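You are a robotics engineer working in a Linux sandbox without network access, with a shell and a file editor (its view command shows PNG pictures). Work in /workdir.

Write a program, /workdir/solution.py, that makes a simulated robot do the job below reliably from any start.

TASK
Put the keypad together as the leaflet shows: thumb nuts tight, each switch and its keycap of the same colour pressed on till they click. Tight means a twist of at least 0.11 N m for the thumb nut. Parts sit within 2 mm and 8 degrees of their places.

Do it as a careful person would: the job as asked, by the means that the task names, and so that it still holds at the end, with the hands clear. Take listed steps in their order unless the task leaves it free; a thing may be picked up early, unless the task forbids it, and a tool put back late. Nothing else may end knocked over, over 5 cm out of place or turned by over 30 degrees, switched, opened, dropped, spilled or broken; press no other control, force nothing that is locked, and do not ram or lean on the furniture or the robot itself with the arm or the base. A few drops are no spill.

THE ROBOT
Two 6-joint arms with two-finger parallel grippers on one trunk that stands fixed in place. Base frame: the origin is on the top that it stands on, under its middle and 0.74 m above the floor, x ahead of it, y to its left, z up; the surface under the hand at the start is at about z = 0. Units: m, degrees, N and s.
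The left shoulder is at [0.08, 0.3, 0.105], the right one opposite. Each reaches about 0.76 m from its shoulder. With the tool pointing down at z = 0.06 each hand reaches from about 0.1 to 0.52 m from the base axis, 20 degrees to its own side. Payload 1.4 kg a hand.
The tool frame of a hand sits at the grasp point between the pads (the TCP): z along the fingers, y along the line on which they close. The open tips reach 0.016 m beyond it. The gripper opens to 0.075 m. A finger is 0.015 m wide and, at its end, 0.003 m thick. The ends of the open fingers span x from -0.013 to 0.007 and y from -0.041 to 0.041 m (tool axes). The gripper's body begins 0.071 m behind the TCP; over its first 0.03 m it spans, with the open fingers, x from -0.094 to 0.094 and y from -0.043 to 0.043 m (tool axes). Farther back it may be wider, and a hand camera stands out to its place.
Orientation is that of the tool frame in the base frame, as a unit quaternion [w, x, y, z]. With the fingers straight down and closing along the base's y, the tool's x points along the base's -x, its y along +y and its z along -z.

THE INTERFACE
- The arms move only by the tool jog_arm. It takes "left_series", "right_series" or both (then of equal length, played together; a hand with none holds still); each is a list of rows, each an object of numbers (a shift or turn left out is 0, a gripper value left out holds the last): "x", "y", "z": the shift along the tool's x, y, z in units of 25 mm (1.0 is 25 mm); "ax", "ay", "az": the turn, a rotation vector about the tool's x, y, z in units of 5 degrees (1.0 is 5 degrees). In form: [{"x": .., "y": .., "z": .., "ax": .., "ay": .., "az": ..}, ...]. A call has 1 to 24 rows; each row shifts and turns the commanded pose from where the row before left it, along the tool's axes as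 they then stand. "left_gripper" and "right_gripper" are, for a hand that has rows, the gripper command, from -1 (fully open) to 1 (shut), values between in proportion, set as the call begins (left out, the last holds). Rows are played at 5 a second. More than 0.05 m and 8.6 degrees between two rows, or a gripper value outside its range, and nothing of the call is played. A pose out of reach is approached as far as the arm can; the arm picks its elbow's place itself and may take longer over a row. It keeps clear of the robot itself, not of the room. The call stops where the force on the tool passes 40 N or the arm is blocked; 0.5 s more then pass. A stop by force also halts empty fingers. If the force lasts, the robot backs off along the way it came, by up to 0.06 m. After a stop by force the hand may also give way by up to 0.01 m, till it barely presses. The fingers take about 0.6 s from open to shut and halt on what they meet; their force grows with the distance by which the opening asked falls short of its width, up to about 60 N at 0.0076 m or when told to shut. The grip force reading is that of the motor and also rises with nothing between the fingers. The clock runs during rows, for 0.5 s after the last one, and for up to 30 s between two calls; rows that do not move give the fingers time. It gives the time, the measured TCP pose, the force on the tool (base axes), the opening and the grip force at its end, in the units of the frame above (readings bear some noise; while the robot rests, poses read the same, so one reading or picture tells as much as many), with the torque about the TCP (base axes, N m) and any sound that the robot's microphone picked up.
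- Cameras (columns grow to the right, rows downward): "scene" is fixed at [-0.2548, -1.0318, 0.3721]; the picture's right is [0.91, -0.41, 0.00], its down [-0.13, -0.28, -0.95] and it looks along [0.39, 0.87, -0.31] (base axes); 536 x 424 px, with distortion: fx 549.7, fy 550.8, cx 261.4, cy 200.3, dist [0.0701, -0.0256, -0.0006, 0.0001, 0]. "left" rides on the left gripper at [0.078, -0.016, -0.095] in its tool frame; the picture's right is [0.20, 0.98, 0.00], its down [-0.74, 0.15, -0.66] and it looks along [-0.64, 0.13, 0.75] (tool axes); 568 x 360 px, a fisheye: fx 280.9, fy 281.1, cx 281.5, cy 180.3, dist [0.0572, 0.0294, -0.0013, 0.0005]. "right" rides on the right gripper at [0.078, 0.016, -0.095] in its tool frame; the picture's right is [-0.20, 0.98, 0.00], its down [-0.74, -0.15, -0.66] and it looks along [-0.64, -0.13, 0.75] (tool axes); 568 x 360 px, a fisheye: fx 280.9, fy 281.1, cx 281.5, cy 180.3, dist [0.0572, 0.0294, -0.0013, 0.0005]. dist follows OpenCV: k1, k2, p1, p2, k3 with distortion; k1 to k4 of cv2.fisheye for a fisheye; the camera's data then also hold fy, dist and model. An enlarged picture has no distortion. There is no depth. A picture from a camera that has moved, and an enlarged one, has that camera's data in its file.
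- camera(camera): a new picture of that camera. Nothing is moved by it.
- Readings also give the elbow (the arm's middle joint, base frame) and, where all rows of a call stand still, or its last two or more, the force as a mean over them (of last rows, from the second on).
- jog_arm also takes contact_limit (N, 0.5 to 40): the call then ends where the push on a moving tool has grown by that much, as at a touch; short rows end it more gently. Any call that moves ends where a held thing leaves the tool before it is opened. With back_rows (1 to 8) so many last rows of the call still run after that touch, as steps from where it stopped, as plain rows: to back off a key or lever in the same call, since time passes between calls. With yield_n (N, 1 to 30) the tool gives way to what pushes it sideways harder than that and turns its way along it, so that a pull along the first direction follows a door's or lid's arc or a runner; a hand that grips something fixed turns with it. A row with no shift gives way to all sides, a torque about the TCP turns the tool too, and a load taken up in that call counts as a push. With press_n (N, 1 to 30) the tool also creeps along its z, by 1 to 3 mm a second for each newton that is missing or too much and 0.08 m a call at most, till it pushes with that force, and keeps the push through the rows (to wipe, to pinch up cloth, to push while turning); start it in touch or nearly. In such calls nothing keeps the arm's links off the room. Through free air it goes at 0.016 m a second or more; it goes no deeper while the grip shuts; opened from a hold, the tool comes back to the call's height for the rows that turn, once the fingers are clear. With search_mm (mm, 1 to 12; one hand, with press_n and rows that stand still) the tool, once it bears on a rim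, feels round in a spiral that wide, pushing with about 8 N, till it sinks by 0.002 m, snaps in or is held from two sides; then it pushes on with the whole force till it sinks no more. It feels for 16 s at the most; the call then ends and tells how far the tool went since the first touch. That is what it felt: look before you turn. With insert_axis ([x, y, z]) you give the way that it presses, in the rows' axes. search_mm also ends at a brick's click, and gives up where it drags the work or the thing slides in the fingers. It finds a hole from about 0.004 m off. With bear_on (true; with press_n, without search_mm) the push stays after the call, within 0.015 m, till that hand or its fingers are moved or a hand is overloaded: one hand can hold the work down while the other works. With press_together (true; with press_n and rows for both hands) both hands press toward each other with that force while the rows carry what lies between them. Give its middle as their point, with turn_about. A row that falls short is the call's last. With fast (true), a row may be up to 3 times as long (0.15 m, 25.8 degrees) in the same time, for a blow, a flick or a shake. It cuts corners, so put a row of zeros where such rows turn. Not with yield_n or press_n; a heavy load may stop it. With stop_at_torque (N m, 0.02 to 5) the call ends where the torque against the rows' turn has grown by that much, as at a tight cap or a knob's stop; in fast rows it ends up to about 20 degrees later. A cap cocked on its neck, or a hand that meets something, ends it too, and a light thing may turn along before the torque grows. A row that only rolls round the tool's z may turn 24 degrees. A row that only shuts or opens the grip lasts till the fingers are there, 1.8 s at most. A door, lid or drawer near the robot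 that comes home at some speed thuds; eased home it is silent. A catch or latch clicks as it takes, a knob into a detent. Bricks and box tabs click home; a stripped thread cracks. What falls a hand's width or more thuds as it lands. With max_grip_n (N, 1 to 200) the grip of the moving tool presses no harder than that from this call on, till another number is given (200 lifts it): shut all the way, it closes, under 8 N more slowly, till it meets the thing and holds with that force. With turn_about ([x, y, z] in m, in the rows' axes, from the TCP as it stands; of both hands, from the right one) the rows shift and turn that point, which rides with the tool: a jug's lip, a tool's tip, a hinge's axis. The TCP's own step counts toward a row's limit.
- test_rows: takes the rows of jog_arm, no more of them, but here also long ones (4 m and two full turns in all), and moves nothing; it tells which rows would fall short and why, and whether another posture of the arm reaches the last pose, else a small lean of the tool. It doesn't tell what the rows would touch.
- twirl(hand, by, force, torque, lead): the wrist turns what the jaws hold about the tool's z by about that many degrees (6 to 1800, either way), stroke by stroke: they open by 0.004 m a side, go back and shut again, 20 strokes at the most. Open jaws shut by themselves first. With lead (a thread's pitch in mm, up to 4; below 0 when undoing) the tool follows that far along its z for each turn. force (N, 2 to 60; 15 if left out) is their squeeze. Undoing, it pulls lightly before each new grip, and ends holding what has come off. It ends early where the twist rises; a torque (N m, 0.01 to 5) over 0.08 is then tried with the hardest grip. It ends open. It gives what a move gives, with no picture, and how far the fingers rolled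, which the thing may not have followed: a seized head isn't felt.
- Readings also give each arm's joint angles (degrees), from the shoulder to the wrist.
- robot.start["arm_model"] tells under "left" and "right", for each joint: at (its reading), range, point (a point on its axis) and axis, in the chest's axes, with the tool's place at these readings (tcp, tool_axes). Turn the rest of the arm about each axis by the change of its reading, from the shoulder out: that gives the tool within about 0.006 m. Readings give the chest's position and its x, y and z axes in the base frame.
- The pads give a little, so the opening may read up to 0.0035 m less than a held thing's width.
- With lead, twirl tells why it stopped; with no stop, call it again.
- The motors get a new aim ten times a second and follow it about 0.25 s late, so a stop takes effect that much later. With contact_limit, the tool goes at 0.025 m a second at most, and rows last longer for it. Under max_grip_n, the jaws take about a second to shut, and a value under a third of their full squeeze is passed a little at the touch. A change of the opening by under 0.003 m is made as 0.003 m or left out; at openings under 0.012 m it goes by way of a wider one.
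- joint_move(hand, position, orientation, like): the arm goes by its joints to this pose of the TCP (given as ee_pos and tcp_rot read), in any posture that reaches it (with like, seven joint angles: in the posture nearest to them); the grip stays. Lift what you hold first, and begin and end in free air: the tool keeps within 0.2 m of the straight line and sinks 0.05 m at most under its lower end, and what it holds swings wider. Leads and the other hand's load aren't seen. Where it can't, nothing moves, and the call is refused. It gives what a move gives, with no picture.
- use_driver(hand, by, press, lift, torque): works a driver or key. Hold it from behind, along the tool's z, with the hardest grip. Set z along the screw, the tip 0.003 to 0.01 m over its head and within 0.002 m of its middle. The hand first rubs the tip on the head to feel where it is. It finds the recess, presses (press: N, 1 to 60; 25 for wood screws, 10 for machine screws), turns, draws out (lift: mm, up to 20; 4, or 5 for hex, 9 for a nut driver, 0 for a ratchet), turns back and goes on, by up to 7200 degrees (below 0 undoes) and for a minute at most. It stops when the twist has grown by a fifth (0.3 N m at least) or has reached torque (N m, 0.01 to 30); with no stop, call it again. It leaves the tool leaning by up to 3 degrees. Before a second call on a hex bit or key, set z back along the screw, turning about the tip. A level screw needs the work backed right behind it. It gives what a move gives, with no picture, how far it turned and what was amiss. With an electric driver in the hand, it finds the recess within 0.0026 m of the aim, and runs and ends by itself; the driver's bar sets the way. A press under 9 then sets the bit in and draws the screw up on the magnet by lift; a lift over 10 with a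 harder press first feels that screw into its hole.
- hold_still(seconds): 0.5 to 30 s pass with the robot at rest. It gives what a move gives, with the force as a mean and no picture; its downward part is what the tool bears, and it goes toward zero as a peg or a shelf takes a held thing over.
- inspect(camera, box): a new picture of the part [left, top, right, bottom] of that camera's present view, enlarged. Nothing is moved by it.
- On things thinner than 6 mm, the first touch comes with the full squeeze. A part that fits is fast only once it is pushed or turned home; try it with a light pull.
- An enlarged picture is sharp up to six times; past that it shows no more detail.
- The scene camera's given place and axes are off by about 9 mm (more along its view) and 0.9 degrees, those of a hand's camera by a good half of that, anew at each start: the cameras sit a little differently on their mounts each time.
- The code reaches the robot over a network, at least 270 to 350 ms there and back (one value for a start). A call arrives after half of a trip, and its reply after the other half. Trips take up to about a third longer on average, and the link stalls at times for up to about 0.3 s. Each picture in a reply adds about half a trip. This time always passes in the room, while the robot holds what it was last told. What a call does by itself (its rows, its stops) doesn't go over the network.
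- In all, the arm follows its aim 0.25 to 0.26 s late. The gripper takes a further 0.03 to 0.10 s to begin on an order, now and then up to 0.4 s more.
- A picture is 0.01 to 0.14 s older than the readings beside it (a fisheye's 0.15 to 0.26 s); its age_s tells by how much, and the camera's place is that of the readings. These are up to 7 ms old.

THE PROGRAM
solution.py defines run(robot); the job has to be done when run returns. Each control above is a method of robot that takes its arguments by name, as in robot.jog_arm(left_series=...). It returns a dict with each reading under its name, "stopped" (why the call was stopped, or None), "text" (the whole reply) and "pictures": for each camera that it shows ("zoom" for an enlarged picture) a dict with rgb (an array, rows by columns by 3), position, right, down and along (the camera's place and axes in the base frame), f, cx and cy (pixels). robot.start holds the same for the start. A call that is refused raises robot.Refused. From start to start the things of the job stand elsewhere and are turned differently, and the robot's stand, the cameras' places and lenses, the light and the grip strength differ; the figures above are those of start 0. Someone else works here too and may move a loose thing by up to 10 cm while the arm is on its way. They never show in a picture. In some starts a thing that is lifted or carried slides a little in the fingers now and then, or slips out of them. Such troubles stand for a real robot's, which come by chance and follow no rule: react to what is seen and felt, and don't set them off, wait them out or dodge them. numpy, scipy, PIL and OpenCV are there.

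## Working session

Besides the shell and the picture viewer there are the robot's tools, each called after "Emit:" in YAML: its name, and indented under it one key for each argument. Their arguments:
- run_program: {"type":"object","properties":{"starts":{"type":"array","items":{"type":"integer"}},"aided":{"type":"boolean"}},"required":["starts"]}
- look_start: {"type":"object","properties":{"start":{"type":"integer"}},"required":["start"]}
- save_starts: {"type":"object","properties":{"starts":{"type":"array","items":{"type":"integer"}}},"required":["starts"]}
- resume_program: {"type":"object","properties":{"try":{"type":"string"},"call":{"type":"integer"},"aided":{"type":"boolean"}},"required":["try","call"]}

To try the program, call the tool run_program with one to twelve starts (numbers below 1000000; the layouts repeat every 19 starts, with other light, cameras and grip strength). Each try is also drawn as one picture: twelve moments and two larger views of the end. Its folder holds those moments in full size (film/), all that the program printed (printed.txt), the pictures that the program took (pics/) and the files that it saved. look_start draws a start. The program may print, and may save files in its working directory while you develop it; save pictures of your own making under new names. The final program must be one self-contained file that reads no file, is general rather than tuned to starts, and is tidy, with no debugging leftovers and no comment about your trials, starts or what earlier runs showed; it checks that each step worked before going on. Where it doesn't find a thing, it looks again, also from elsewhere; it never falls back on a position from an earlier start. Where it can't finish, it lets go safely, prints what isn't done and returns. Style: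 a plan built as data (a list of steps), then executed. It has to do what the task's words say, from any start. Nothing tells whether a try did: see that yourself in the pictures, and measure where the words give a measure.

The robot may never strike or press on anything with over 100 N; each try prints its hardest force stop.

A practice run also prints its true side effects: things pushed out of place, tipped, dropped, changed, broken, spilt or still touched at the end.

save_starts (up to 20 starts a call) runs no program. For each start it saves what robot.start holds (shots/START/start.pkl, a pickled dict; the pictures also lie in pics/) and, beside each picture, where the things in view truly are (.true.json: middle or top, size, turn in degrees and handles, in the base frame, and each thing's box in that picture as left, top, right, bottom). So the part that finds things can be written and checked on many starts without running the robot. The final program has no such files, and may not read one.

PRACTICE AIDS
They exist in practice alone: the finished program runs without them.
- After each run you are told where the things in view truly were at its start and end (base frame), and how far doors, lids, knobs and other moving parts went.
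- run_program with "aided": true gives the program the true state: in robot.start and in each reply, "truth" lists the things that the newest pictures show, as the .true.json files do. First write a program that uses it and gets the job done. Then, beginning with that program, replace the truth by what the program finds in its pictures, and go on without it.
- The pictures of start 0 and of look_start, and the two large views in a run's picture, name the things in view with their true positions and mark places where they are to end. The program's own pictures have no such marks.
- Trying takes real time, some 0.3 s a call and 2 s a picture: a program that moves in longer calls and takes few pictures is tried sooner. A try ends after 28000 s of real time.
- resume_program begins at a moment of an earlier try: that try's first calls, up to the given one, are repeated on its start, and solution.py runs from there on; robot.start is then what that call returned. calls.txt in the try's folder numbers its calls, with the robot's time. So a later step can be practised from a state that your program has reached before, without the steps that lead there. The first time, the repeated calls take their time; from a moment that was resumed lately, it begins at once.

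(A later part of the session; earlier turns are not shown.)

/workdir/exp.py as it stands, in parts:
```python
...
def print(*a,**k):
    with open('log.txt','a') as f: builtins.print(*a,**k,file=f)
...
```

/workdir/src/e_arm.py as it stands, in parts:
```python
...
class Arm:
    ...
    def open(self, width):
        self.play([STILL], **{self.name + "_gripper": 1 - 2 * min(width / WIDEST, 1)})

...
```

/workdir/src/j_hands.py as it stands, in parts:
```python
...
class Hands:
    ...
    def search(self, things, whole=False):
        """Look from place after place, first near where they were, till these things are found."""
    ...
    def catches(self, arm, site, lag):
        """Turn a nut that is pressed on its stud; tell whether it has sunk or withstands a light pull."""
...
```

```bash
cd /workdir && cat tracing.py dv.sh lg.sh sm.sh ed.py; ls runs | tail -15
```

```text
"""dev: tracing hooks around lib"""
import lib,builtins,time,os,pickle,traceback
from lib import *
from lib import _f
T0=time.time()
def log(*a,**k):
    with open('log.txt','a') as f: builtins.print(*a,**k,file=f)
lib.print=lambda *a: (log('PRINT',*a),builtins.print(*[str(x)[:110] for x in a]),sys.exc_info()[0] not in (None,Trouble) and log(traceback.format_exc()))
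class D: n=0; depth=0; truth={}; k=0; job=None; pics=True
_call=Link.call
def call(s,control,**k):
    r=_call(s,control,**k); D.n+=1
    for t in r.get('truth') or []:
        D.truth[t['name']]=t
    extra=[l for l in r['text'].split('\n') if not l.startswith(('t:','left_','right_','chest','left joints','right joints','truth')) and 'its own' not in l and 'stops so far' not in l]
    if control=='test_rows': extra=[l for l in extra if 'fall short' in l]
    if control=='camera': extra=[]
    if extra or r['stopped']: log('  '*D.depth+'[%d %s]'%(D.n,control),r['stopped'],[e[:160] for e in extra])
    s.readings.pop('pictures',None); s.readings.pop('truth',None)
    return r
Link.call=call
Link.__getstate__=lambda s:{k:v for k,v in s.__dict__.items() if k!='robot'}
def brief(x):
    if isinstance(x,Arm): return x.name[0].upper()
    if isinstance(x,np.ndarray) and x.shape==(4,4): return '<%.0f %.0f %.0f h%.0f t%.0f>'%(*(x[:3,3]*1e3),heading(x[:3,0]),min(angle(x[:3,2],Z),angle(x[:3,2],-Z)))
    if isinstance(x,Grasp): return 'g(%d,%d,%d%s)'%(x.yaw,x.lean,x.offset,',%d,%d'%(x.skew,x.cant) if x.skew or x.cant else '')
    if isinstance(x,(float,np.floating)): return '%.3g'%x
    if isinstance(x,(list,tuple)): return '['+' '.join(map(brief,x[:4]))+']'
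    if isinstance(x,(View,Space)): return '.'
    if isinstance(x,Fit): return '%.2f'%x.score
    return str(x)[:60]
def hook(cls,name,after=None,quiet=False):
    f=cls.__dict__[name]; static=isinstance(f,staticmethod); f=f.__func__ if static else f
    def g(*a,**k):
        t=time.process_time(); head='%s(%s)'%(name,' '.join(map(brief,a[0 if static or cls is Arm else 1:])))
        if not quiet: log('  '*D.depth+'%d %s'%(D.n,head))
        D.depth+=1
        try: r=f(*a,**k)
        except Trouble as e: log('  '*D.depth+'!!',name,e); raise
        finally: D.depth-=1
        t=time.process_time()-t
        if quiet: log('  '*D.depth+'%d %s'%(D.n,head),'->',brief(r),after(r,*a) if after else '','cpu %.1f'%t if t>1.5 else '')
        elif after: log('  '*D.depth+'  =',after(r,*a))
        return r
    setattr(cls,name,staticmethod(g) if static else g)
def save(view,items,tag):
    os.makedirs('dbg',exist_ok=True); im=None
    for sh,T,hid in items: im=draw(view,sh,T,hid,im)
    if im is None: im=np.uint8(255*(view.rgb[:,:,::-1]/255.)**0.7)
    cv2.imwrite(f'dbg/{D.n:04d}_{tag}.jpg',im,[1,90])
_refit=lib.refit
def refit(view,thing,T,hiders=(),shape=None,*more):
    f=_refit(view,thing,T,hiders,shape,*more); tag=str(thing).replace(' ','_')
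    save(view,[(shape or thing.shape,f.T,view.hiders+list(hiders))],tag)
    log('  '*D.depth+'%d refit %s %.2f n%.0f d'%(D.n,thing,f.score,f.seen),six(inv(T)@f.T).round(1))
    if f.score<0.8: dump(view,(thing.kind,thing.colour,T,list(hiders),shape),tag)
    return f
def dump(view,data,tag):
    v=View({'f':1,'cx':0,'cy':0},None); v.__dict__.update({k:x for k,x in view.__dict__.items() if k not in('arm','smoothed','colours','cues','ground')})
    pickle.dump((v,data),open(f'dbg/{D.n:04d}_{tag}.pkl','wb'))
lib.refit=refit
_rec=lib.recognise
def recognise(view,hue,near,kinds=SMALL,hiders=()):
    k,f=_rec(view,hue,near,kinds,hiders)
    if len(kinds)>1:
        save(view,[(SHAPES[k],f.T,view.hiders)] if k else [],'rec'); log('  '*D.depth+'%d rec hue %.0f'%(D.n,hue),(near*1e3).round(),k,'%.2f'%f.score,brief(f.T),'tilt %.0f'%angle(f.T[:3,2],Z))
    return k,f
lib.recognise=recognise
def fr(a): r=a.link.readings; return 'F%s w%.1f'%(r[a.name+'_ft_force'],a.opening/MM)
hook(Arm,'find_mount',lambda r,a:(a.mount_known,six(a.stated_mount@inv(a.mount))),True)
hook(Arm,'shut',lambda r,a,*_:fr(a),True); hook(Arm,'press',lambda r,a,*_:(fr(a),'z %.1f'%(a.pose[2,3]/MM)),True)
hook(Arm,'open',lambda r,a,*_:fr(a)+' tw %.2f'%a.twist,True)
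hook(Arm,'settle',lambda r,a,T,*_:six(inv(T)@a.pose).round(1),True)
for n in('put_down_pose','case_move'): hook(Planner,n,None,True)
hook(Job,'choose',None,True); hook(Hands,'catches',lambda r,*a:r)
hook(Lookout,'note',lambda r,s,t,*_:brief(t.T),True)
hook(Lookout,'check_grip',lambda r,s,a,*_:(six(inv(a.grip)).round(1),round(a.grip_score,2)),True)
hook(Lookout,'sight',lambda r,s,a,*_:(save(r,[(s.model(s.case),s.case.T,r.hiders)]+([(a.part.shape,r.tool@a.grip,r.hiders[:1])] if a.part else []),'sight'),'%.2f'%s.case.score)[1],True)
hook(Lookout,'locate_on_case',lambda r,s,a,p:None if r[0] is None else six(inv(p.site)@r[0]).round(1),True)
hook(Lookout,'scan',lambda r,s,a:(save(s.room.views[-1],[],'scan'),[str(t) for t in s.things if not t.found].__len__(),a.errors[3:6].round(1))[1:])
for n in('travel','park'): hook(Hands,n,None,True) if n=='travel' else None
for n in('search','approach','pick','put_down','seat','tap','screw_down','roll_upright'): hook(Hands,n)
hook(Hands,'feed',lambda r,s,a,*_:(r,fr(a)))
hook(Hands,'lower',lambda r,s,a,g,*_:fr(a),True)
_miss=Hands.miss
def ms(s,a,site):
    r=_miss(s,a,site); log('  '*D.depth+'%d miss'%D.n,six(r[0]).round(1),'%.2f'%r[1],fr(a)); return r
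Hands.miss=ms
_trace=Arm.trace
def tr(s,poses,rest=0,**o):
    r=_trace(s,poses,rest,**o)
    if 'stop_at_torque' in o or (s.opening<0.02 and s.opening>0.014 and not s.part and len(poses)==2 and s.pose[2,3]<0.06): log('  '*D.depth+'twist %.2f'%s.twist,fr(s))
    return r
Arm.trace=tr
def chart_picture(job,name):
    r=job.hands.room; sp=job.planner.space(); im=np.zeros(CELLS+(3,),np.uint8)
    im[r.bare]=(60,120,60); im[r.floor>0]=(130,170,190); im[sp.low>0.009]=(255,255,255); im[r.tall>0]=(0,0,160); im[r.tall>0.06]=(0,100,200); im[r.tall>5]=(80,40,40)
    cv2.imwrite(name,im[::-1,::-1])
_do=Job.do
def do(s,step):
    k=s.plan.index(step); D.job=s
    if k:
        for v in s.hands.room.views: v.smoothed={}
        if k in(1,2,3,4,5,8,11,14): pickle.dump((s,D.n),open(f'step{k}.pkl','wb'))
    log('=== STEP',k,step,'call',D.n,'t %.0f real %.0f'%(s.link.readings['t'],time.time()-T0))
    r=_do(s,step)
    if k==0: chart_picture(s,'chart.png'); log([(str(t),brief(t.T)) if t.found else (str(t),None) for t in s.things])
    return r
Job.do=do
def run(robot,last=99,resume=None):
    try:
        if resume:
            job,D.n=pickle.load(open(resume,'rb')); job.link.robot=robot; job.link.clicked=False; first=int(resume.split('step')[-1][:-4]); [setattr(a,'barred',list(a.barred)*isinstance(a.barred,list)) for a in job.hands.arms]
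        else: job,first=Job(robot,PLAN),0
        undone=list(itertools.dropwhile(job.do,[job.plan[k] for k in last] if isinstance(last,list) else job.plan[first:last])); job.withdraw(); log('UNDONE',len(undone),'call',D.n,'real %.0f'%(time.time()-T0)); builtins.print('undone',len(undone))
    except Exception: log(traceback.format_exc()); builtins.print(traceback.format_exc()[-300:])
#!/bin/bash
# usage: dv.sh LAST [RESUME]
cat > /workdir/solution.py <<F
import sys; sys.path.insert(0,'/workdir')
import trace as _t
def run(robot): _t.run(robot,$1,${2:-None})
F
sed -i 's/import trace as/import tracing as/' /workdir/solution.py
#!/bin/bash
# lg.sh RUN STEP [N]: the log of one step
sed -n "/=== STEP $2 /,/=== STEP $(($2+1)) /p" runs/$1/log.txt | grep -v ' note(\|check_grip(. \.)\|^ \{4,\}[0-9]* sight(' | cut -c1-${4:-135} | head -${3:-80}
#!/bin/bash
# sm.sh RUNPREFIX: troubles per start
for d in $(ls -d runs/$1_start* | sort -t t -k3 -n); do echo "## $d: $(grep UNDONE $d/log.txt) taps $(grep -c ' tap(' $d/log.txt) relays $(grep -c ' put_down(' $d/log.txt) $(grep -c Traceback $d/log.txt | sed 's/^0$//;s/^[1-9].*/CRASH/')"; grep PRINT $d/log.txt | cut -c7-150 | uniq -c | head -${2:-8}; done
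def sub(f,a,b,n=1):
    f='/workdir/'+(f if '.' in f else 'src/'+f+'.py'); s=open(f).read(); assert a in s,(f,a); assert n!=1 or s.count(a)==1,('many',a); open(f,'w').write(s.replace(a,b))
def between(f,a,b,new):
    f='/workdir/'+(f if '.' in f else 'src/'+f+'.py'); s=open(f).read(); i=s.index(a); j=s.index(b,i) if b else len(s); open(f,'w').write(s[:i]+new+s[j:])
043_start18
043_start8
043_start9
044_start0
044_start10
044_start11
044_start14
044_start2
044_start3
044_start4
044_start5
044_start6
044_start7
044_start8
044_start9
```

```bash
cd /workdir && ./sm.sh 044 6; grep -n "catches" -A12 runs/044_start11/log.txt | grep -v ' note(\|check_grip(\| sight(' | cut -c1-140 | head -70
```

```text
## runs/044_start0: UNDONE 0 call 1115 real 1851 taps 3 relays 0 
      1 tighten the brass nut: the brass nut doesn't go onto its seat
## runs/044_start2: UNDONE 0 call 1165 real 1726 taps 1 relays 4 
      1 click the green keycap: the left arm was stopped in row 1 (left hand): the force on the tool passed its limit at 40 N (the readings are from aft
## runs/044_start3: UNDONE 0 call 1133 real 1692 taps 0 relays 1 
      1 click the blue switch: the left arm was stopped in row 2 (left hand): the force on the tool passed its limit at 40 N (the readings are from afte
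      2 click the blue keycap: the blue keycap isn't where it was
## runs/044_start4: UNDONE 0 call 1270 real 1905 taps 3 relays 6 
## runs/044_start5: UNDONE 12 call 1415 real 1980 taps 0 relays 2 
      8 click the red switch: the red switch doesn't go onto its seat
## runs/044_start6: UNDONE 0 call 1009 real 1564 taps 0 relays 0 
## runs/044_start7: UNDONE 11 call 1285 real 2229 taps 1 relays 1 
      8 click the orange switch: the orange switch doesn't go onto its seat
## runs/044_start8: UNDONE 0 call 1331 real 1980 taps 2 relays 4 
      1 click the green keycap: the right arm was stopped in row 1 (right hand): the force on the tool passed its limit at 40 N (the readings are from a
      1 click the blue keycap: the right arm was stopped in row 3 (right hand): the held thing left the tool; the commanded pose is now the measured one
      1 click the purple keycap: the right arm was stopped in row 1 (right hand): the force on the tool passed its limit at 40 N (the readings are from 
## runs/044_start9: UNDONE 0 call 1013 real 1557 taps 2 relays 1 
## runs/044_start10: UNDONE 0 call 1439 real 2046 taps 1 relays 6 
      1 click the purple switch: the left arm was stopped in row 20 (left hand): the held thing left the tool; the commanded pose is now the measured on
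## runs/044_start11: UNDONE 0 call 1298 real 2120 taps 2 relays 2 
      2 tighten the brass nut: the brass nut doesn't go onto its seat
      1 click the red keycap: the left arm was stopped in row 1 (left hand): the force on the tool passed its limit at 40 N (the readings are from after
## runs/044_start14: UNDONE 0 call 1181 real 1725 taps 2 relays 4 
321:  276 catches(L <-86 0 22 h-134 t0> 2.91)
325-    278 miss [   1.9    3.8    6.9   -0.1   -0.3 -167.8] 4.24 F[3.6, -0.1, 0.6] w15.9
329-    280 miss [   0.2    4.6   10.2   -0.6    0.2 -167.9] 4.59 F[-2.1, 1.3, -1.0] w15.9
330-    = False
331-  282 feed(L <-86 1 22 h-134 t0>)
--
377:  303 catches(L <-86 0 22 h-134 t0> 3.27)
381-    305 miss [  -0.5   -1.2    3.8   -0.4   -0.6 -167.7] 1.30 F[-2.8, 0.5, 0.0] w15.6
382-    = True
383-305 screw_down(L brass nut True)
384-  306 shut(L 200) -> None F[0.1, 0.0, -1.1] w15.6 
385-  twist -0.06 F[1.8, -0.7, 0.7] w15.6
386-  308 open(L 0.03) -> None F[1.2, 0.1, 0.4] w29.6 tw 0.03 
389-  312 settle(L <445 203 48 h-94 t1>) -> None [ 0.3 -0.1 -0.4 -0.1  0.3 -0.3] 
--
516:  426 catches(L <86 0 22 h-175 t0> 4.65)
520-    428 miss [  -1.     3.3    7.5   -0.2    0.9 -168.1] 3.42 F[-1.8, 0.6, 2.5] w16.6
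524-    430 miss [  -3.     3.1   12.5   -1.4    1.4 -168.3] 4.31 F[-0.5, -0.2, -1.0] w16.6
525-    = False
526-  432 feed(L <86 1 22 h-175 t0>)
--
564:  449 catches(L <86 0 22 h-175 t0> 5.43)
568-    451 miss [  -2.6    4.7    7.6   -0.8    1.6 -167.3] 5.40 F[1.1, -0.2, 4.4] w16.6
572-    453 miss [  -2.2    2.    12.7   -1.3    0.9 -168.2] 3.00 F[-1.4, 0.7, -2.2] w16.6
573-    = False
574-  455 feed(L <86 -1 22 h-175 t0>)
--
612:  472 catches(L <86 0 22 h-175 t0> 5.1)
616-    474 miss [   0.5    1.     7.2   -0.2   -0.4 -167.9] 1.17 F[3.6, -1.8, 2.5] w16.6
620-    476 miss [  -1.4    2.7   13.    -1.1    0.4 -168. ] 3.11 F[0.7, 0.4, -1.6] w16.4
621-    = False
622-  478 feed(L <87 -0 22 h-175 t0>)
--
652:  491 catches(L <86 0 22 h-175 t0> 4.03)
656-    493 miss [  -2.6    3.8    7.4   -0.2    1.  -167.2] 4.63 F[0.9, 0.1, 3.5] w16.4
660-    495 miss [  -3.7    0.6   12.5   -0.9    0.5 -167.7] 3.75 F[0.4, 0.1, -1.8] w16.4
661-    = False
662-  497 feed(L <85 0 22 h-175 t0>)
--
696:  512 catches(L <86 0 22 h-175 t0> 3.78)
700-    514 miss [  -1.5    5.     7.2   -0.5    1.9 -167.6] 5.18 F[2.3, -0.1, 3.5] w16.4
704-    516 miss [  -0.1    2.7   12.7   -0.7    1.5 -168.1] 2.71 F[-1.1, -0.8, -1.3] w16.4
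705-    = False
706-  !! seat the brass nut doesn't go onto its seat
707-PRINT tighten the brass nut: the brass nut doesn't go onto its seat
708-520 settle(L <275 200 74 h-115 t1> 0.004 3) -> None [-0.3 -0.1  0.1 -0.1  0.1  0. ] 
--
745:  537 catches(L <86 0 22 h-175 t0> 3.93)
749-    539 miss [  -0.5    4.9    7.    -0.2    0.6 -167.6] 4.88 F[-3.8, 2.2, 3.5] w16.4
753-    541 miss [  -1.9    3.3   11.4   -1.4    0.6 -167.7] 3.80 F[-0.6, 1.1, -0.2] w16.4
754-    = False
755-  543 feed(L <86 1 22 h-175 t0>)
--
785:  556 catches(L <86 0 22 h-175 t0> 4.74)
789-    558 miss [  -3.4    4.6    7.3   -0.9    1.3 -167.2] 5.69 F[1.7, -0.9, 4.5] w16.4
793-    560 miss [  -1.6    0.5   13.6   -1.     0.6 -168. ] 1.65 F[-0.1, 0.5, -0.3] w16.4
794-    = False
795-  562 feed(L <86 -1 22 h-175 t0>)
--
825:  575 catches(L <86 0 22 h-175 t0> 4.98)
829-    577 miss [  -3.1    4.3    7.    -1.1    1.  -167.9] 5.33 F[1.8, 0.2, 6.2] w16.4
833-    579 miss [  -2.9    3.5   12.    -1.4    0.8 -168. ] 4.57 F[0.6, 0.0, -1.3] w16.4
834-    = False
835-  581 feed(L <87 -0 22 h-175 t0>)
--
861:  592 catches(L <86 0 22 h-175 t0> 3.95)
865-    594 miss [  -0.6    3.6    6.9   -0.4    1.  -167.4] 3.60 F[0.0, 1.1, 2.5] w16.4
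869-    596 miss [  -2.1    3.1   12.1   -1.5    1.1 -167.6] 3.74 F[0.7, -0.6, -2.0] w16.4
870-    = False
871-  598 feed(L <85 0 22 h-175 t0>)
```

```bash
cd /workdir && sed -n 1,110p src/g_room.py; grep -n "def nut\|def switch\|def keycap\|\"nut\"" -A10 src/b_shapes.py | head -90
```

```text
# ---------------------------------------------------------------- the things and the room

class Thing:
    """A part of the keypad, and where it was last seen."""

    def __init__(self, kind, colour=None):
        self.kind, self.colour, self.shape = kind, colour, SHAPES[kind]
        self.hue = HUES.get(colour)
        self.sighting = self.key = self.case = self.site = None
        self.found, self.untouched, self.score, self.stops = False, True, 0.0, 0

    def __str__(self):
        return f"{self.colour or ''} {self.kind}".strip()

    @property
    def T(self):
        if self.site is not None:
            return self.case.T @ self.site
        arm, read, q, in_tool = self.sighting
        tool = arm.corrected(read, q)
        T = tool @ in_tool
        ray = T[:3, 3] - (tool @ arm.mount)[:3, 3]
        if self.kind in SMALL and norm(ray) > 0.22:  # from afar, its size tells its distance less well than the table
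            T = pose(p=ray * (TRAY / 2 - self.lowest(T)) / ray[2]) @ T
        return T

    def lowest(self, T):
        return apply(T, self.shape.corners)[:, 2].min()

    @property
    def middle(self):
        return apply(self.T, self.shape.middle)

    def seen(self, view, T, moved=False):
        self.sighting, self.found = (view.arm, view.read, view.q, inv(view.tool) @ T), True
        if moved or self.key is None:
            self.key = object()

    def left_by(self, arm):
        self.sighting, self.key = (arm, arm.read, arm.q, arm.grip), None

    def alike(self, T, like):
        """Of the poses in which the thing looks as it does at T, the one nearest to another."""
        degrees = heading((inv(T) @ like)[:3, 0] + np.cross((inv(T) @ like)[:3, 1], Z))
        return T @ turn(Z, degrees - wrap(degrees, SYMMETRY[self.kind]))


SYMMETRY = {"case": 360, "board": 360, "plate": 180, "nut": 1e-3, "switch": 90, "keycap": 90}
CELL, CORNER, CELLS = 0.003, np.array([-0.3, -0.96]), (400, 640)
GROUND = np.dstack([np.moveaxis(np.indices(CELLS) + 0.5, 0, -1) * CELL + CORNER, np.zeros(CELLS)])
TRAY, STAND = 0.006, 0.014
LEAFLETS_FROM, LEAFLET_SLOPE = 0.41, 1.8
BLOCKED = 50.0


def cells(points):
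    index = ((np.asarray(points)[..., :2] - CORNER) / CELL).astype(int).clip(0, np.array(CELLS) - 1)
    return index[..., 0], index[..., 1]


def stamp(layer, points, value):
    """Fill the cells under the hull of these points."""
    return cv2.fillConvexPoly(layer, cv2.convexHull(np.int32(np.transpose(cells(points)[::-1]))), float(value))


def under(points, margin=0.0):
    return widen(stamp(np.zeros(CELLS, np.uint8), points, 1), margin) > 0


def disc(radius):
    return cv2.getStructuringElement(cv2.MORPH_ELLIPSE, (2 * round(radius / CELL) + 1,) * 2)


def widen(layer, margin):
    return cv2.dilate(layer, disc(margin))


def without_specks(mask, radius):
    return cv2.morphologyEx(np.uint8(mask), cv2.MORPH_OPEN, disc(radius)) > 0


class Room:
    """Heights of what stays where it is. What isn't green table or a tray is taken to stand in the way."""

    def __init__(self, arms):
        self.arms, self.views, self.first_seen = arms, [], {}
        self.floor = self.tall = self.bare = self.inside = None

    @staticmethod
    def ground_in(view):
        """For each cell: 0 where the view doesn't show it, 2 where it shows bare table, else 1."""
        greenness = colours(view)[2]
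        picture = 1 + cv2.medianBlur(np.uint8((greenness > 0.29) & (greenness < 0.8)), 5)
        picture[cover(view, view.hiders, 4)] = 0
        near = np.linalg.norm(GROUND - view.eye[:3, 3], axis=-1) < 0.7
        return cv2.remap(picture, np.float32(view.project(GROUND)), None, cv2.INTER_NEAREST) * near

    def chart(self, things, afresh=False):
        for view in self.views:
            if afresh or not hasattr(view, "ground"):
                view.refresh()
                view.ground = self.ground_in(view)
        for_green, against = (sum(view.ground == value for view in self.views) for value in (2, 1))
        green = for_green > 0
        table = np.vstack([GROUND[without_specks(green, 0.02)][:, :2], [(0.38, 0.33), (0.38, -0.33)]])
        table = table[ConvexHull(table).vertices]
        self.inside = under(np.vstack([table, table * (0, 1) + (CORNER[0], 0)]))

154:def nut_shape():
155-    """The collar is underneath."""
156-    shape = Shape(0.6).solid(prism(circle(11, sides=32), 0, 3), "tint")
157-    rim = circle(18.4, sides=40)
158-    shape.solid(loft((2.9, rim), (11.4, rim), (12, circle(17, sides=40))), "tint")
159-    return shape.paint(circle(6.2), 12).paint(circle(5.6), 0, facing=-Z).done()
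160-
161-
162:def switch_shape():
163-    def square(side, radius=0.85):
164-        return oblong(side, side, radius)
165-
166-    shape = Shape(0.6).solid(loft((0, square(12.8)), (1.15, square(14.1)), (4.5, square(14.1))), "dark", 0.4)
167-    shape.solid(prism(square(15.6, 0.4), 4.5, 5.7), "tint")
168-    shape.solid(loft((5.7, square(14.1)), (8, square(13.5)), (11.1, square(11.3))), "tint")
169-    shape.solid(prism(square(5.35, 0), 11.1, 12.2), "pale")
170-    for sides in ((4.1, 1.3), (1.3, 4.1)):
171-        shape.solid(prism(oblong(*sides), 12.2, 16.15), "pale")
172-    return shape.done()
--
175:def keycap_shape():
176-    body = loft((0, oblong(18, 18, 1.3)), (4.85, oblong(17.75, 17.75, 1.3)), (11.7, oblong(14.15, 14.15, 1.4)))
177-    shape = Shape(0.6).solid(body, "tint")
178-    shape.paint(oblong(4.4, 4.4), 0, "pale", facing=-Z)
179-    return shape.paint(circle(7.35), 11.7, "pale").paint(circle(4.6)[::-1], 11.7, "pale").done()
180-
181-
182-@functools.lru_cache(None)
183-def jaws(opening_mm):
184-    """The fingers and the gripper's body, in the tool frame."""
185-    shape = Shape(1.0).solid(prism(oblong(100, 86, at=(-44, 0)), -110, -62), weight=0)
--
195:SHAPES = {"case": case_shape(), "board": board_shape(), "plate": plate_shape(), "nut": nut_shape(),
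196-          "switch": switch_shape(), "keycap": keycap_shape()}
197:LARGE, SMALL = ("case", "board", "plate"), ("nut", "switch", "keycap")
```

```bash
cd /workdir && sed -n 484,520p runs/044_start11/log.txt | grep -v ' note(\|check_grip(\| sight(' | cut -c1-140; echo; sed -n 526,570p runs/044_start11/log.txt | grep -v ' note(\|check_grip(\| sight(' | cut -c1-140; echo; grep -n "catches" runs/044_start11/log.txt | tail -2; sed -n 871,925p runs/044_start11/log.txt | grep -v ' note(\|check_grip(\| sight(' | cut -c1-140; sed -n 125,153p src/b_shapes.py
```

```text
  413 feed(L <86 0 22 h-175 t0>)
    414 miss [-0.3  2.1 15.7 -0.1 -0.1  0.3] 2.13 F[0.1, 0.0, -0.5] w16.6
    416 miss [ 0.1  0.  11.2  0.2  0.2  0.3] 0.08 F[-0.3, 1.2, -0.5] w16.6
    418 miss [ 0.5 -0.5  8.   0.1 -0.2 -0.1] 0.65 F[-0.7, 1.3, -1.0] w16.6
    420 miss [ 0.5 -0.4  7.9  0.1 -0.2 -0.2] 0.64 F[-0.7, 1.2, -0.6] w16.6
    422 miss [ 0.1 -0.2  7.6  0.1 -0.2 -0.2] 0.25 F[1.0, -0.3, 0.2] w16.6
    424 miss [-0.4  0.   5.8  0.1 -0.1 -0.2] 0.37 F[0.6, 1.0, 2.2] w16.6
    426 miss [-0.4 -0.1  5.8  0.1 -0.1 -0.2] 0.35 F[0.7, 1.6, 4.6] w16.6
    = (np.float64(4.65134875200694), 'F[0.7, 1.6, 4.6] w16.6')
  426 catches(L <86 0 22 h-175 t0> 4.65)
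    428 miss [  -1.     3.3    7.5   -0.2    0.9 -168.1] 3.42 F[-1.8, 0.6, 2.5] w16.6

  432 feed(L <86 1 22 h-175 t0>)
    433 miss [ 0.8 -4.1 12.1 -1.  -0.2 -0.7] 4.16 F[3.1, -1.7, 0.0] w16.6
    435 miss [-0.3  0.  11.4 -0.2 -0.2 -0.2] 0.30 F[0.3, -0.7, -0.6] w16.6
    437 miss [ 0.9 -0.3  8.9 -0.  -0.1  0.2] 0.90 F[-0.4, -0.1, -0.9] w16.6
    439 miss [-0.6  0.4  7.2  0.1  0.2  0.2] 0.74 F[0.9, 0.1, 0.1] w16.6
    441 miss [-0.6  0.6  7.2  0.1  0.2  0.1] 0.87 F[0.1, -0.2, -0.6] w16.6
    443 miss [-0.6  0.5  7.   0.2  0.2  0.2] 0.78 F[-1.1, -0.2, -0.7] w16.6
    445 miss [0.  0.2 6.8 0.2 0.4 0.2] 0.23 F[-1.3, 0.8, -0.1] w16.6
    447 miss [ 0.9 -0.3  5.8  0.   0.1  0.2] 0.92 F[1.5, 0.9, 1.6] w16.6
    449 miss [ 0.9 -0.2  5.7 -0.2 -0.2  0. ] 0.94 F[1.1, 0.7, 4.4] w16.6
    = (np.float64(5.434979965454696), 'F[1.1, 0.7, 4.4] w16.6')
  449 catches(L <86 0 22 h-175 t0> 5.43)
    451 miss [  -2.6    4.7    7.6   -0.8    1.6 -167.3] 5.40 F[1.1, -0.2, 4.4] w16.6

1002:  661 catches(L <86 0 22 h-175 t0> 3.42)
1046:  682 catches(L <86 0 22 h-175 t0> 2.78)
  598 feed(L <85 0 22 h-175 t0>)
    599 miss [-0.6 -3.5 12.  -0.5 -0.3 -0.7] 3.53 F[-1.2, 0.8, -0.9] w16.4
    601 miss [-0.8 -0.8 10.2 -0.2 -0.3 -0.3] 1.14 F[0.0, -0.8, 0.6] w16.4
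    603 miss [ 0.3  1.3  9.3 -0.1 -0.1 -0.1] 1.30 F[-0.1, -0.2, -0.7] w16.4
    605 miss [0.6 1.3 7.7 0.2 0.3 0.5] 1.48 F[-1.2, 0.4, -0.6] w16.4
    607 miss [0.3 0.2 8.  0.2 0.3 0.6] 0.35 F[-0.4, 0.3, -0.5] w15.9
    609 miss [ 0.7 -0.1  5.8  0.1  0.   0.4] 0.71 F[1.4, -0.4, 0.7] w15.9
    611 miss [ 0.7 -0.   5.5 -0.  -0.3  0.3] 0.73 F[1.6, -0.1, 4.4] w15.9
    = (np.float64(4.279377672488033), 'F[1.6, -0.1, 4.4] w15.9')
  611 catches(L <86 0 22 h-175 t0> 4.28)
    613 miss [  -2.     3.4    7.2   -0.3    1.6 -167.8] 3.98 F[2.4, -2.4, 2.7] w15.9
    615 miss [  -1.8    2.2   12.4   -0.7    1.5 -168.3] 2.82 F[-0.4, -0.6, -1.2] w15.9
    = False
  !! seat the brass nut doesn't go onto its seat
PRINT tighten the brass nut: the brass nut doesn't go onto its seat
619 settle(L <276 200 75 h-115 t2> 0.004 3) -> None [ 0.3  2.4  1.5 -0.1 -0.1 -0.2] 
620 seat(L <86 0 22 h-175 t0>)
  621 travel(L <274 202 62 h-115 t2>) -> None  
    622 refit case 0.94 n1143 d [ 1.1  1.1  1.3 -0.1 -0.4 -0.5]
  623 feed(L <86 0 22 h-175 t0>)
    624 miss [-0.1 -0.4 14.   0.1 -0.3 -0.3] 0.44 F[-0.8, -0.5, -0.4] w15.9
        shape.solid(prism(oblong(3, 8.7, at=np.multiply(sign, (64.6, 13.65))), 11.3, 16.4), weight=0.5)
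    return shape.paint(oblong(50.2, 4.4, at=(0, -24.2)), 11.4, "light", 2).done()


def board_shape():
    """The white stripe is on the -y side."""
    shape = Shape(1.2).solid(prism(oblong(126.1, 30), 0, 1.6))
    for x in HOLES:
        shape.paint(circle(4.2, (x, 0), 8), 1.6, "dark", 0.7)
        for at in ((x - 4, 3.2), (x + 2.5, 5.25)):
            shape.paint(oblong(3.3, 2.75, at=at), 1.8, "light", 0.7)
    return shape.paint(oblong(50.3, 4.3, at=(0, -13.05)), 1.7, "light", 1.5).done()


def plate_shape():
    outline = oblong(194, 34, 4.2)
    shape = Shape(1.5).solid(prism(outline, 0, 4), weight=0.7, opaque=False)
    for side in (-1, 1):
        end = np.vstack([outline[outline[:, 0] > 0], [(HOLES[-1] + 7.2, y) for y in (-17, 17)]])
        shape.solid(prism(end * side, 0, 4), weight=0)
        shape.solid(prism(oblong(112, 9.8, at=(0, side * 12.1)), 0, 4), weight=0)
        shape.paint(circle(5.8, (side * STUDS[1], 0), 12), 4, "dark", 2)
    for x in HOLES:
        shape.paint(oblong(14.4, 14.4, at=(x, 0)), 4).paint(oblong(14.4, 14.4, at=(x, 0)), 0)
    for x in (HOLES[1:] + HOLES[:-1]) / 2:
        shape.solid(prism(oblong(4.65, 15, at=(x, 0)), 0, 4), weight=0)
    return shape.done()
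```

```bash
cd /workdir && cat > n2.py <<'E'
import re,glob,sys
import numpy as np
for run in sys.argv[1:]:
  for d in sorted(glob.glob(f'runs/{run}_start*'),key=lambda d:int(d.split('start')[1])):
    L=[l for l in open(d+'/log.txt') if ' miss ' in l or 'catches(' in l or l.strip() in('= True','= False') or '=== STEP' in l]
    out=[]
    for i,l in enumerate(L):
        if 'catches(' in l:
            f=lambda l:np.array(re.search(r'miss \[(.*?)\]',l).group(1).split(),float)
            try:
                a=f(L[i-1]); b=f(L[i+1])
            except Exception: continue
            res=next(x.strip() for x in L[i:] if x.strip() in('= True','= False'))
            out.append('%s lag%s (%.1f %.1f %.1f)->(%.1f %.1f %.1f) %d %s'%(l.split('(')[1][0],l.split()[-1][:-1][:3],*a[:3],*b[:3],b[5],res[2]))
    print(d[5:],' | '.join(out[:4]),len(out))
E
python n2.py 043 044
```

```text
043_start1 R lag4.6 (-0.1 0.5 6.4)->(-1.1 -3.1 6.4) -168 F | R lag3.3 (0.0 0.3 6.0)->(-0.1 0.6 5.7) -167 F | R lag4.0 (-1.2 -0.6 2.7)->(0.5 1.6 2.4) -167 T | L lag4.3 (-0.8 -0.3 5.2)->(1.3 0.4 2.9) -168 T 4
043_start8 R lag1.6 (0.8 0.0 3.7)->(-0.4 0.6 4.5) -167 T 1
043_start9  0
043_start10  0
043_start11  0
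043_start12 L lag3.4 (-0.6 1.4 3.7)->(0.3 -0.9 2.8) -166 T | L lag2.9 (0.0 0.4 6.2)->(-0.1 -1.3 2.8) -167 T 2
043_start13 L lag4.1 (-1.2 -0.1 4.2)->(0.0 0.4 3.4) -167 T | R lag3.9 (-1.1 -0.1 4.1)->(0.3 0.6 4.4) -167 T 2
043_start14  0
043_start15 L lag1.1 (-0.9 -0.6 3.2)->(-1.1 0.5 4.2) -63 T | L lag4.6 (0.3 -0.4 6.4)->(-2.3 -1.2 6.0) -63 F | L lag3.6 (-0.1 -0.1 6.2)->(-2.7 -1.0 5.9) -63 F | L lag3.4 (-0.2 -0.4 6.0)->(-1.8 0.0 5.7) -71 F 9
043_start16 L lag6 (0.3 0.2 6.0)->(-1.1 -1.0 3.8) -167 T | L lag3.7 (-0.9 -0.0 5.5)->(0.7 0.3 3.9) -167 T 2
043_start17 L lag2.6 (0.8 0.9 3.2)->(-1.1 -0.8 3.1) -167 T | L lag3.9 (0.3 0.1 6.0)->(-0.3 -1.1 3.8) -167 T 2
043_start18 L lag7.5 (0.3 -0.2 8.0)->(-2.3 0.2 6.6) -167 F | L lag4.1 (-0.7 0.7 4.2)->(0.8 -1.0 2.9) -167 T | R lag3.6 (0.4 0.3 6.3)->(1.2 -0.7 3.4) -167 T 3
044_start0 R lag3.8 (-0.4 -0.2 6.0)->(-1.3 0.1 5.4) -167 F | R lag5.8 (-0.1 -0.2 6.0)->(-0.6 0.0 5.6) -167 F | R lag6.0 (0.5 -1.5 5.8)->(-1.0 2.3 6.2) -167 F | R lag5.2 (0.4 -1.9 5.8)->(-1.6 3.4 6.2) -167 F 7
044_start2 L lag4.7 (-0.1 -0.1 6.5)->(0.7 0.0 4.3) -167 T | R lag2.7 (-0.2 -0.3 6.2)->(-0.8 0.2 3.7) -167 T 2
044_start3 L lag3.8 (0.8 -0.1 5.0)->(-0.9 0.2 3.3) -88 T | L lag5.9 (0.4 -0.9 5.8)->(-0.6 0.2 3.7) -167 T 2
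044_start4 L lag3.4 (-0.5 -0.5 6.0)->(0.6 1.3 2.8) -166 T | L lag1.3 (-1.2 0.1 3.3)->(0.4 0.7 5.0) -167 F | L lag0 (-2.0 0.2 3.4)->(-0.4 0.2 6.6) -168 T 3
044_start5 L lag1.7 (-1.2 -0.1 3.5)->(0.6 0.3 3.7) -167 T | L lag7.5 (0.3 -0.1 7.1)->(-3.3 0.2 6.7) -167 F | L lag7.9 (-0.2 0.4 7.1)->(-2.4 -1.6 6.7) -166 F | L lag5.8 (-0.4 -0.8 3.7)->(0.8 1.1 3.1) -167 T 4
044_start6 L lag6.6 (-0.4 0.2 7.6)->(-0.8 0.3 3.3) -167 T | L lag4.7 (0.2 -0.4 6.6)->(-0.6 0.8 3.7) -166 T 2
044_start7 R lag4.4 (-0.6 0.4 4.8)->(-0.0 -0.8 3.9) -167 T | R lag2.9 (0.2 -0.0 6.3)->(-1.4 0.4 3.2) -167 T 2
044_start8 R lag4.1 (0.6 0.1 4.7)->(-1.6 0.3 2.8) -167 T | R lag2.5 (-1.5 -0.5 4.4)->(-0.7 0.2 4.2) -167 T 2
044_start9 R lag5.0 (0.1 -0.7 5.4)->(0.3 1.0 3.1) -167 T | R lag4.3 (1.1 0.7 4.2)->(-0.1 -1.2 2.8) -167 T 2
044_start10 L lag3.2 (1.0 0.4 3.5)->(-1.7 0.6 3.4) -167 T | R lag6.7 (0.5 -1.4 6.4)->(-0.4 -0.1 3.4) -167 T 2
044_start11 L lag2.9 (-0.6 0.1 6.4)->(1.9 3.8 6.9) -167 F | L lag3.2 (0.4 -0.4 6.1)->(-0.5 -1.2 3.8) -167 T | L lag4.6 (-0.4 -0.1 5.8)->(-1.0 3.3 7.5) -168 F | L lag5.4 (0.9 -0.2 5.7)->(-2.6 4.7 7.6) -167 F 15
044_start14 R lag5.5 (0.3 -0.1 4.5)->(0.2 -1.4 3.5) -71 T | R lag3.7 (-0.6 0.4 4.8)->(1.1 0.9 3.1) -167 T 2
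```

```bash
cd /workdir && for s in 2 3 8 11; do echo "#### $s"; grep -v ' note(\|check_grip(\| sight(' runs/044_start$s/log.txt | grep -B9 "PRINT.*force on the tool" | cut -c1-150; done
```

```text
#### 2
    1060 miss [ 0.5 -0.   2.9  0.3  0.2  0.2] 0.47 F[0.6, -0.7, 0.2] w17.0
    1062 miss [ 0.4 -0.1  1.8  0.3  0.3  0.2] 0.42 F[0.6, -1.4, 3.4] w17.0
    = (np.float64(2.883805066269267), 'F[0.6, -1.4, 3.4] w17.0')
1063 shut(L 200) -> None F[1.3, -1.6, 1.7] w17.0 
  [1064 jog_arm] None ['heard: snap']
1064 press(L 30 10) -> None ('F[-1.9, -0.1, 24.6] w17.0', 'z 43.5') 
1065 press(L 6 11) -> None ('F[-3.2, 2.1, 10.9] w17.0', 'z 44.4') 
  [1066 jog_arm] stopped in row 1 (left hand): the force on the tool passed its limit at 40 N (the readings are from after the stop); the commanded po
  !! open the left arm was stopped in row 1 (left hand): the force on the tool passed its limit at 40 N (the readings are from after the stop); the co
PRINT click the green keycap: the left arm was stopped in row 1 (left hand): the force on the tool passed its limit at 40 N (the readings are from aft
#### 3
723 pick(L blue switch g(90,0,0))
  725 settle(L <512 320 42 h-109 t0> 0.0015 2) -> None [-0.6  0.1 -0.3 -0.1 -0.   0. ] 
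  726 refit blue switch 1.11 n418 d [ 0.2 -0.  -0.2 -0.   0.   0. ]
  727 settle(L <512 320 29 h-109 t0> 0.0015 2) -> None [ 0.  -0.   0.4 -0.   0.2 -0.3] 
  728 refit blue switch 1.07 n413 d [ 0.1  0.3 -0.2  0.   0.   0. ]
  732 settle(L <512 320 22 h-109 t0>) -> None [-0.5 -1.2 -0.9  0.2 -0.2 -0.1] 
    [733 jog_arm] stopped in row 2 (left hand): the force on the tool passed its limit at 40 N (the readings are from after the stop); the commanded p
    !! shut the left arm was stopped in row 2 (left hand): the force on the tool passed its limit at 40 N (the readings are from after the stop); the 
  !! pick the left arm was stopped in row 2 (left hand): the force on the tool passed its limit at 40 N (the readings are from after the stop); the co
PRINT click the blue switch: the left arm was stopped in row 2 (left hand): the force on the tool passed its limit at 40 N (the readings are from afte
#### 8
    1133 miss [-0.1 -0.4  1.4 -0.1  0.2  0.2] 0.47 F[2.6, -0.2, 0.8] w16.9
    1135 miss [-0.  -0.2  0.9  0.1 -0.1 -0.3] 0.25 F[1.8, 0.8, 3.6] w16.9
    = (np.float64(3.487545018837315), 'F[1.8, 0.8, 3.6] w16.9')
1136 shut(R 200) -> None F[2.3, 0.8, 2.2] w16.9 
  [1137 jog_arm] None ['heard: snap']
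1137 press(R 30 10) -> None ('F[0.9, -2.3, 21.9] w16.9', 'z 43.0') 
1138 press(R 6 11) -> None ('F[-1.9, -3.5, 10.2] w16.9', 'z 44.1') 
  [1139 jog_arm] stopped in row 1 (right hand): the force on the tool passed its limit at 40 N (the readings are from after the stop); the commanded p
  !! open the right arm was stopped in row 1 (right hand): the force on the tool passed its limit at 40 N (the readings are from after the stop); the 
PRINT click the green keycap: the right arm was stopped in row 1 (right hand): the force on the tool passed its limit at 40 N (the readings are from a
--
    1318 miss [ 0.1  0.   1.2  0.1 -0.1  0. ] 0.07 F[1.9, 0.0, 0.6] w16.9
    1320 miss [ 0.1 -0.   0.8  0.3 -0.2  0. ] 0.15 F[2.0, 0.5, 1.4] w16.9
    = (np.float64(4.584739770874454), 'F[2.0, 0.5, 1.4] w16.9')
1321 shut(R 200) -> None F[2.1, 0.8, 1.7] w16.9 
  [1322 jog_arm] None ['heard: snap']
1322 press(R 30 10) -> None ('F[1.3, -3.2, 20.4] w16.9', 'z 42.4') 
1323 press(R 6 11) -> None ('F[-4.3, -4.8, 10.7] w16.9', 'z 43.3') 
  [1324 jog_arm] stopped in row 1 (right hand): the force on the tool passed its limit at 40 N (the readings are from after the stop); the commanded p
  !! open the right arm was stopped in row 1 (right hand): the force on the tool passed its limit at 40 N (the readings are from after the stop); the 
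PRINT click the purple keycap: the right arm was stopped in row 1 (right hand): the force on the tool passed its limit at 40 N (the readings are from 
#### 11
    1079 miss [ 0.3  0.3  3.2 -0.1 -0.   0. ] 0.44 F[0.4, -0.3, 0.1] w16.9
    1081 miss [ 0.5  0.2  1.1 -0.1 -0.2 -0. ] 0.53 F[-0.8, 0.0, 2.7] w16.9
    = (np.float64(2.9857405106642623), 'F[-0.8, 0.0, 2.7] w16.9')
1082 shut(L 200) -> None F[1.4, -0.4, 3.2] w16.9 
  [1083 jog_arm] None ['heard: snap']
1083 press(L 30 10) -> None ('F[-2.7, 1.9, 24.8] w16.9', 'z 46.0') 
1084 press(L 6 11) -> None ('F[-4.6, 1.2, 10.0] w16.9', 'z 46.3') 
  [1085 jog_arm] stopped in row 1 (left hand): the force on the tool passed its limit at 40 N (the readings are from after the stop); the commanded po
  !! open the left arm was stopped in row 1 (left hand): the force on the tool passed its limit at 40 N (the readings are from after the stop); the co
PRINT click the red keycap: the left arm was stopped in row 1 (left hand): the force on the tool passed its limit at 40 N (the readings are from after
```

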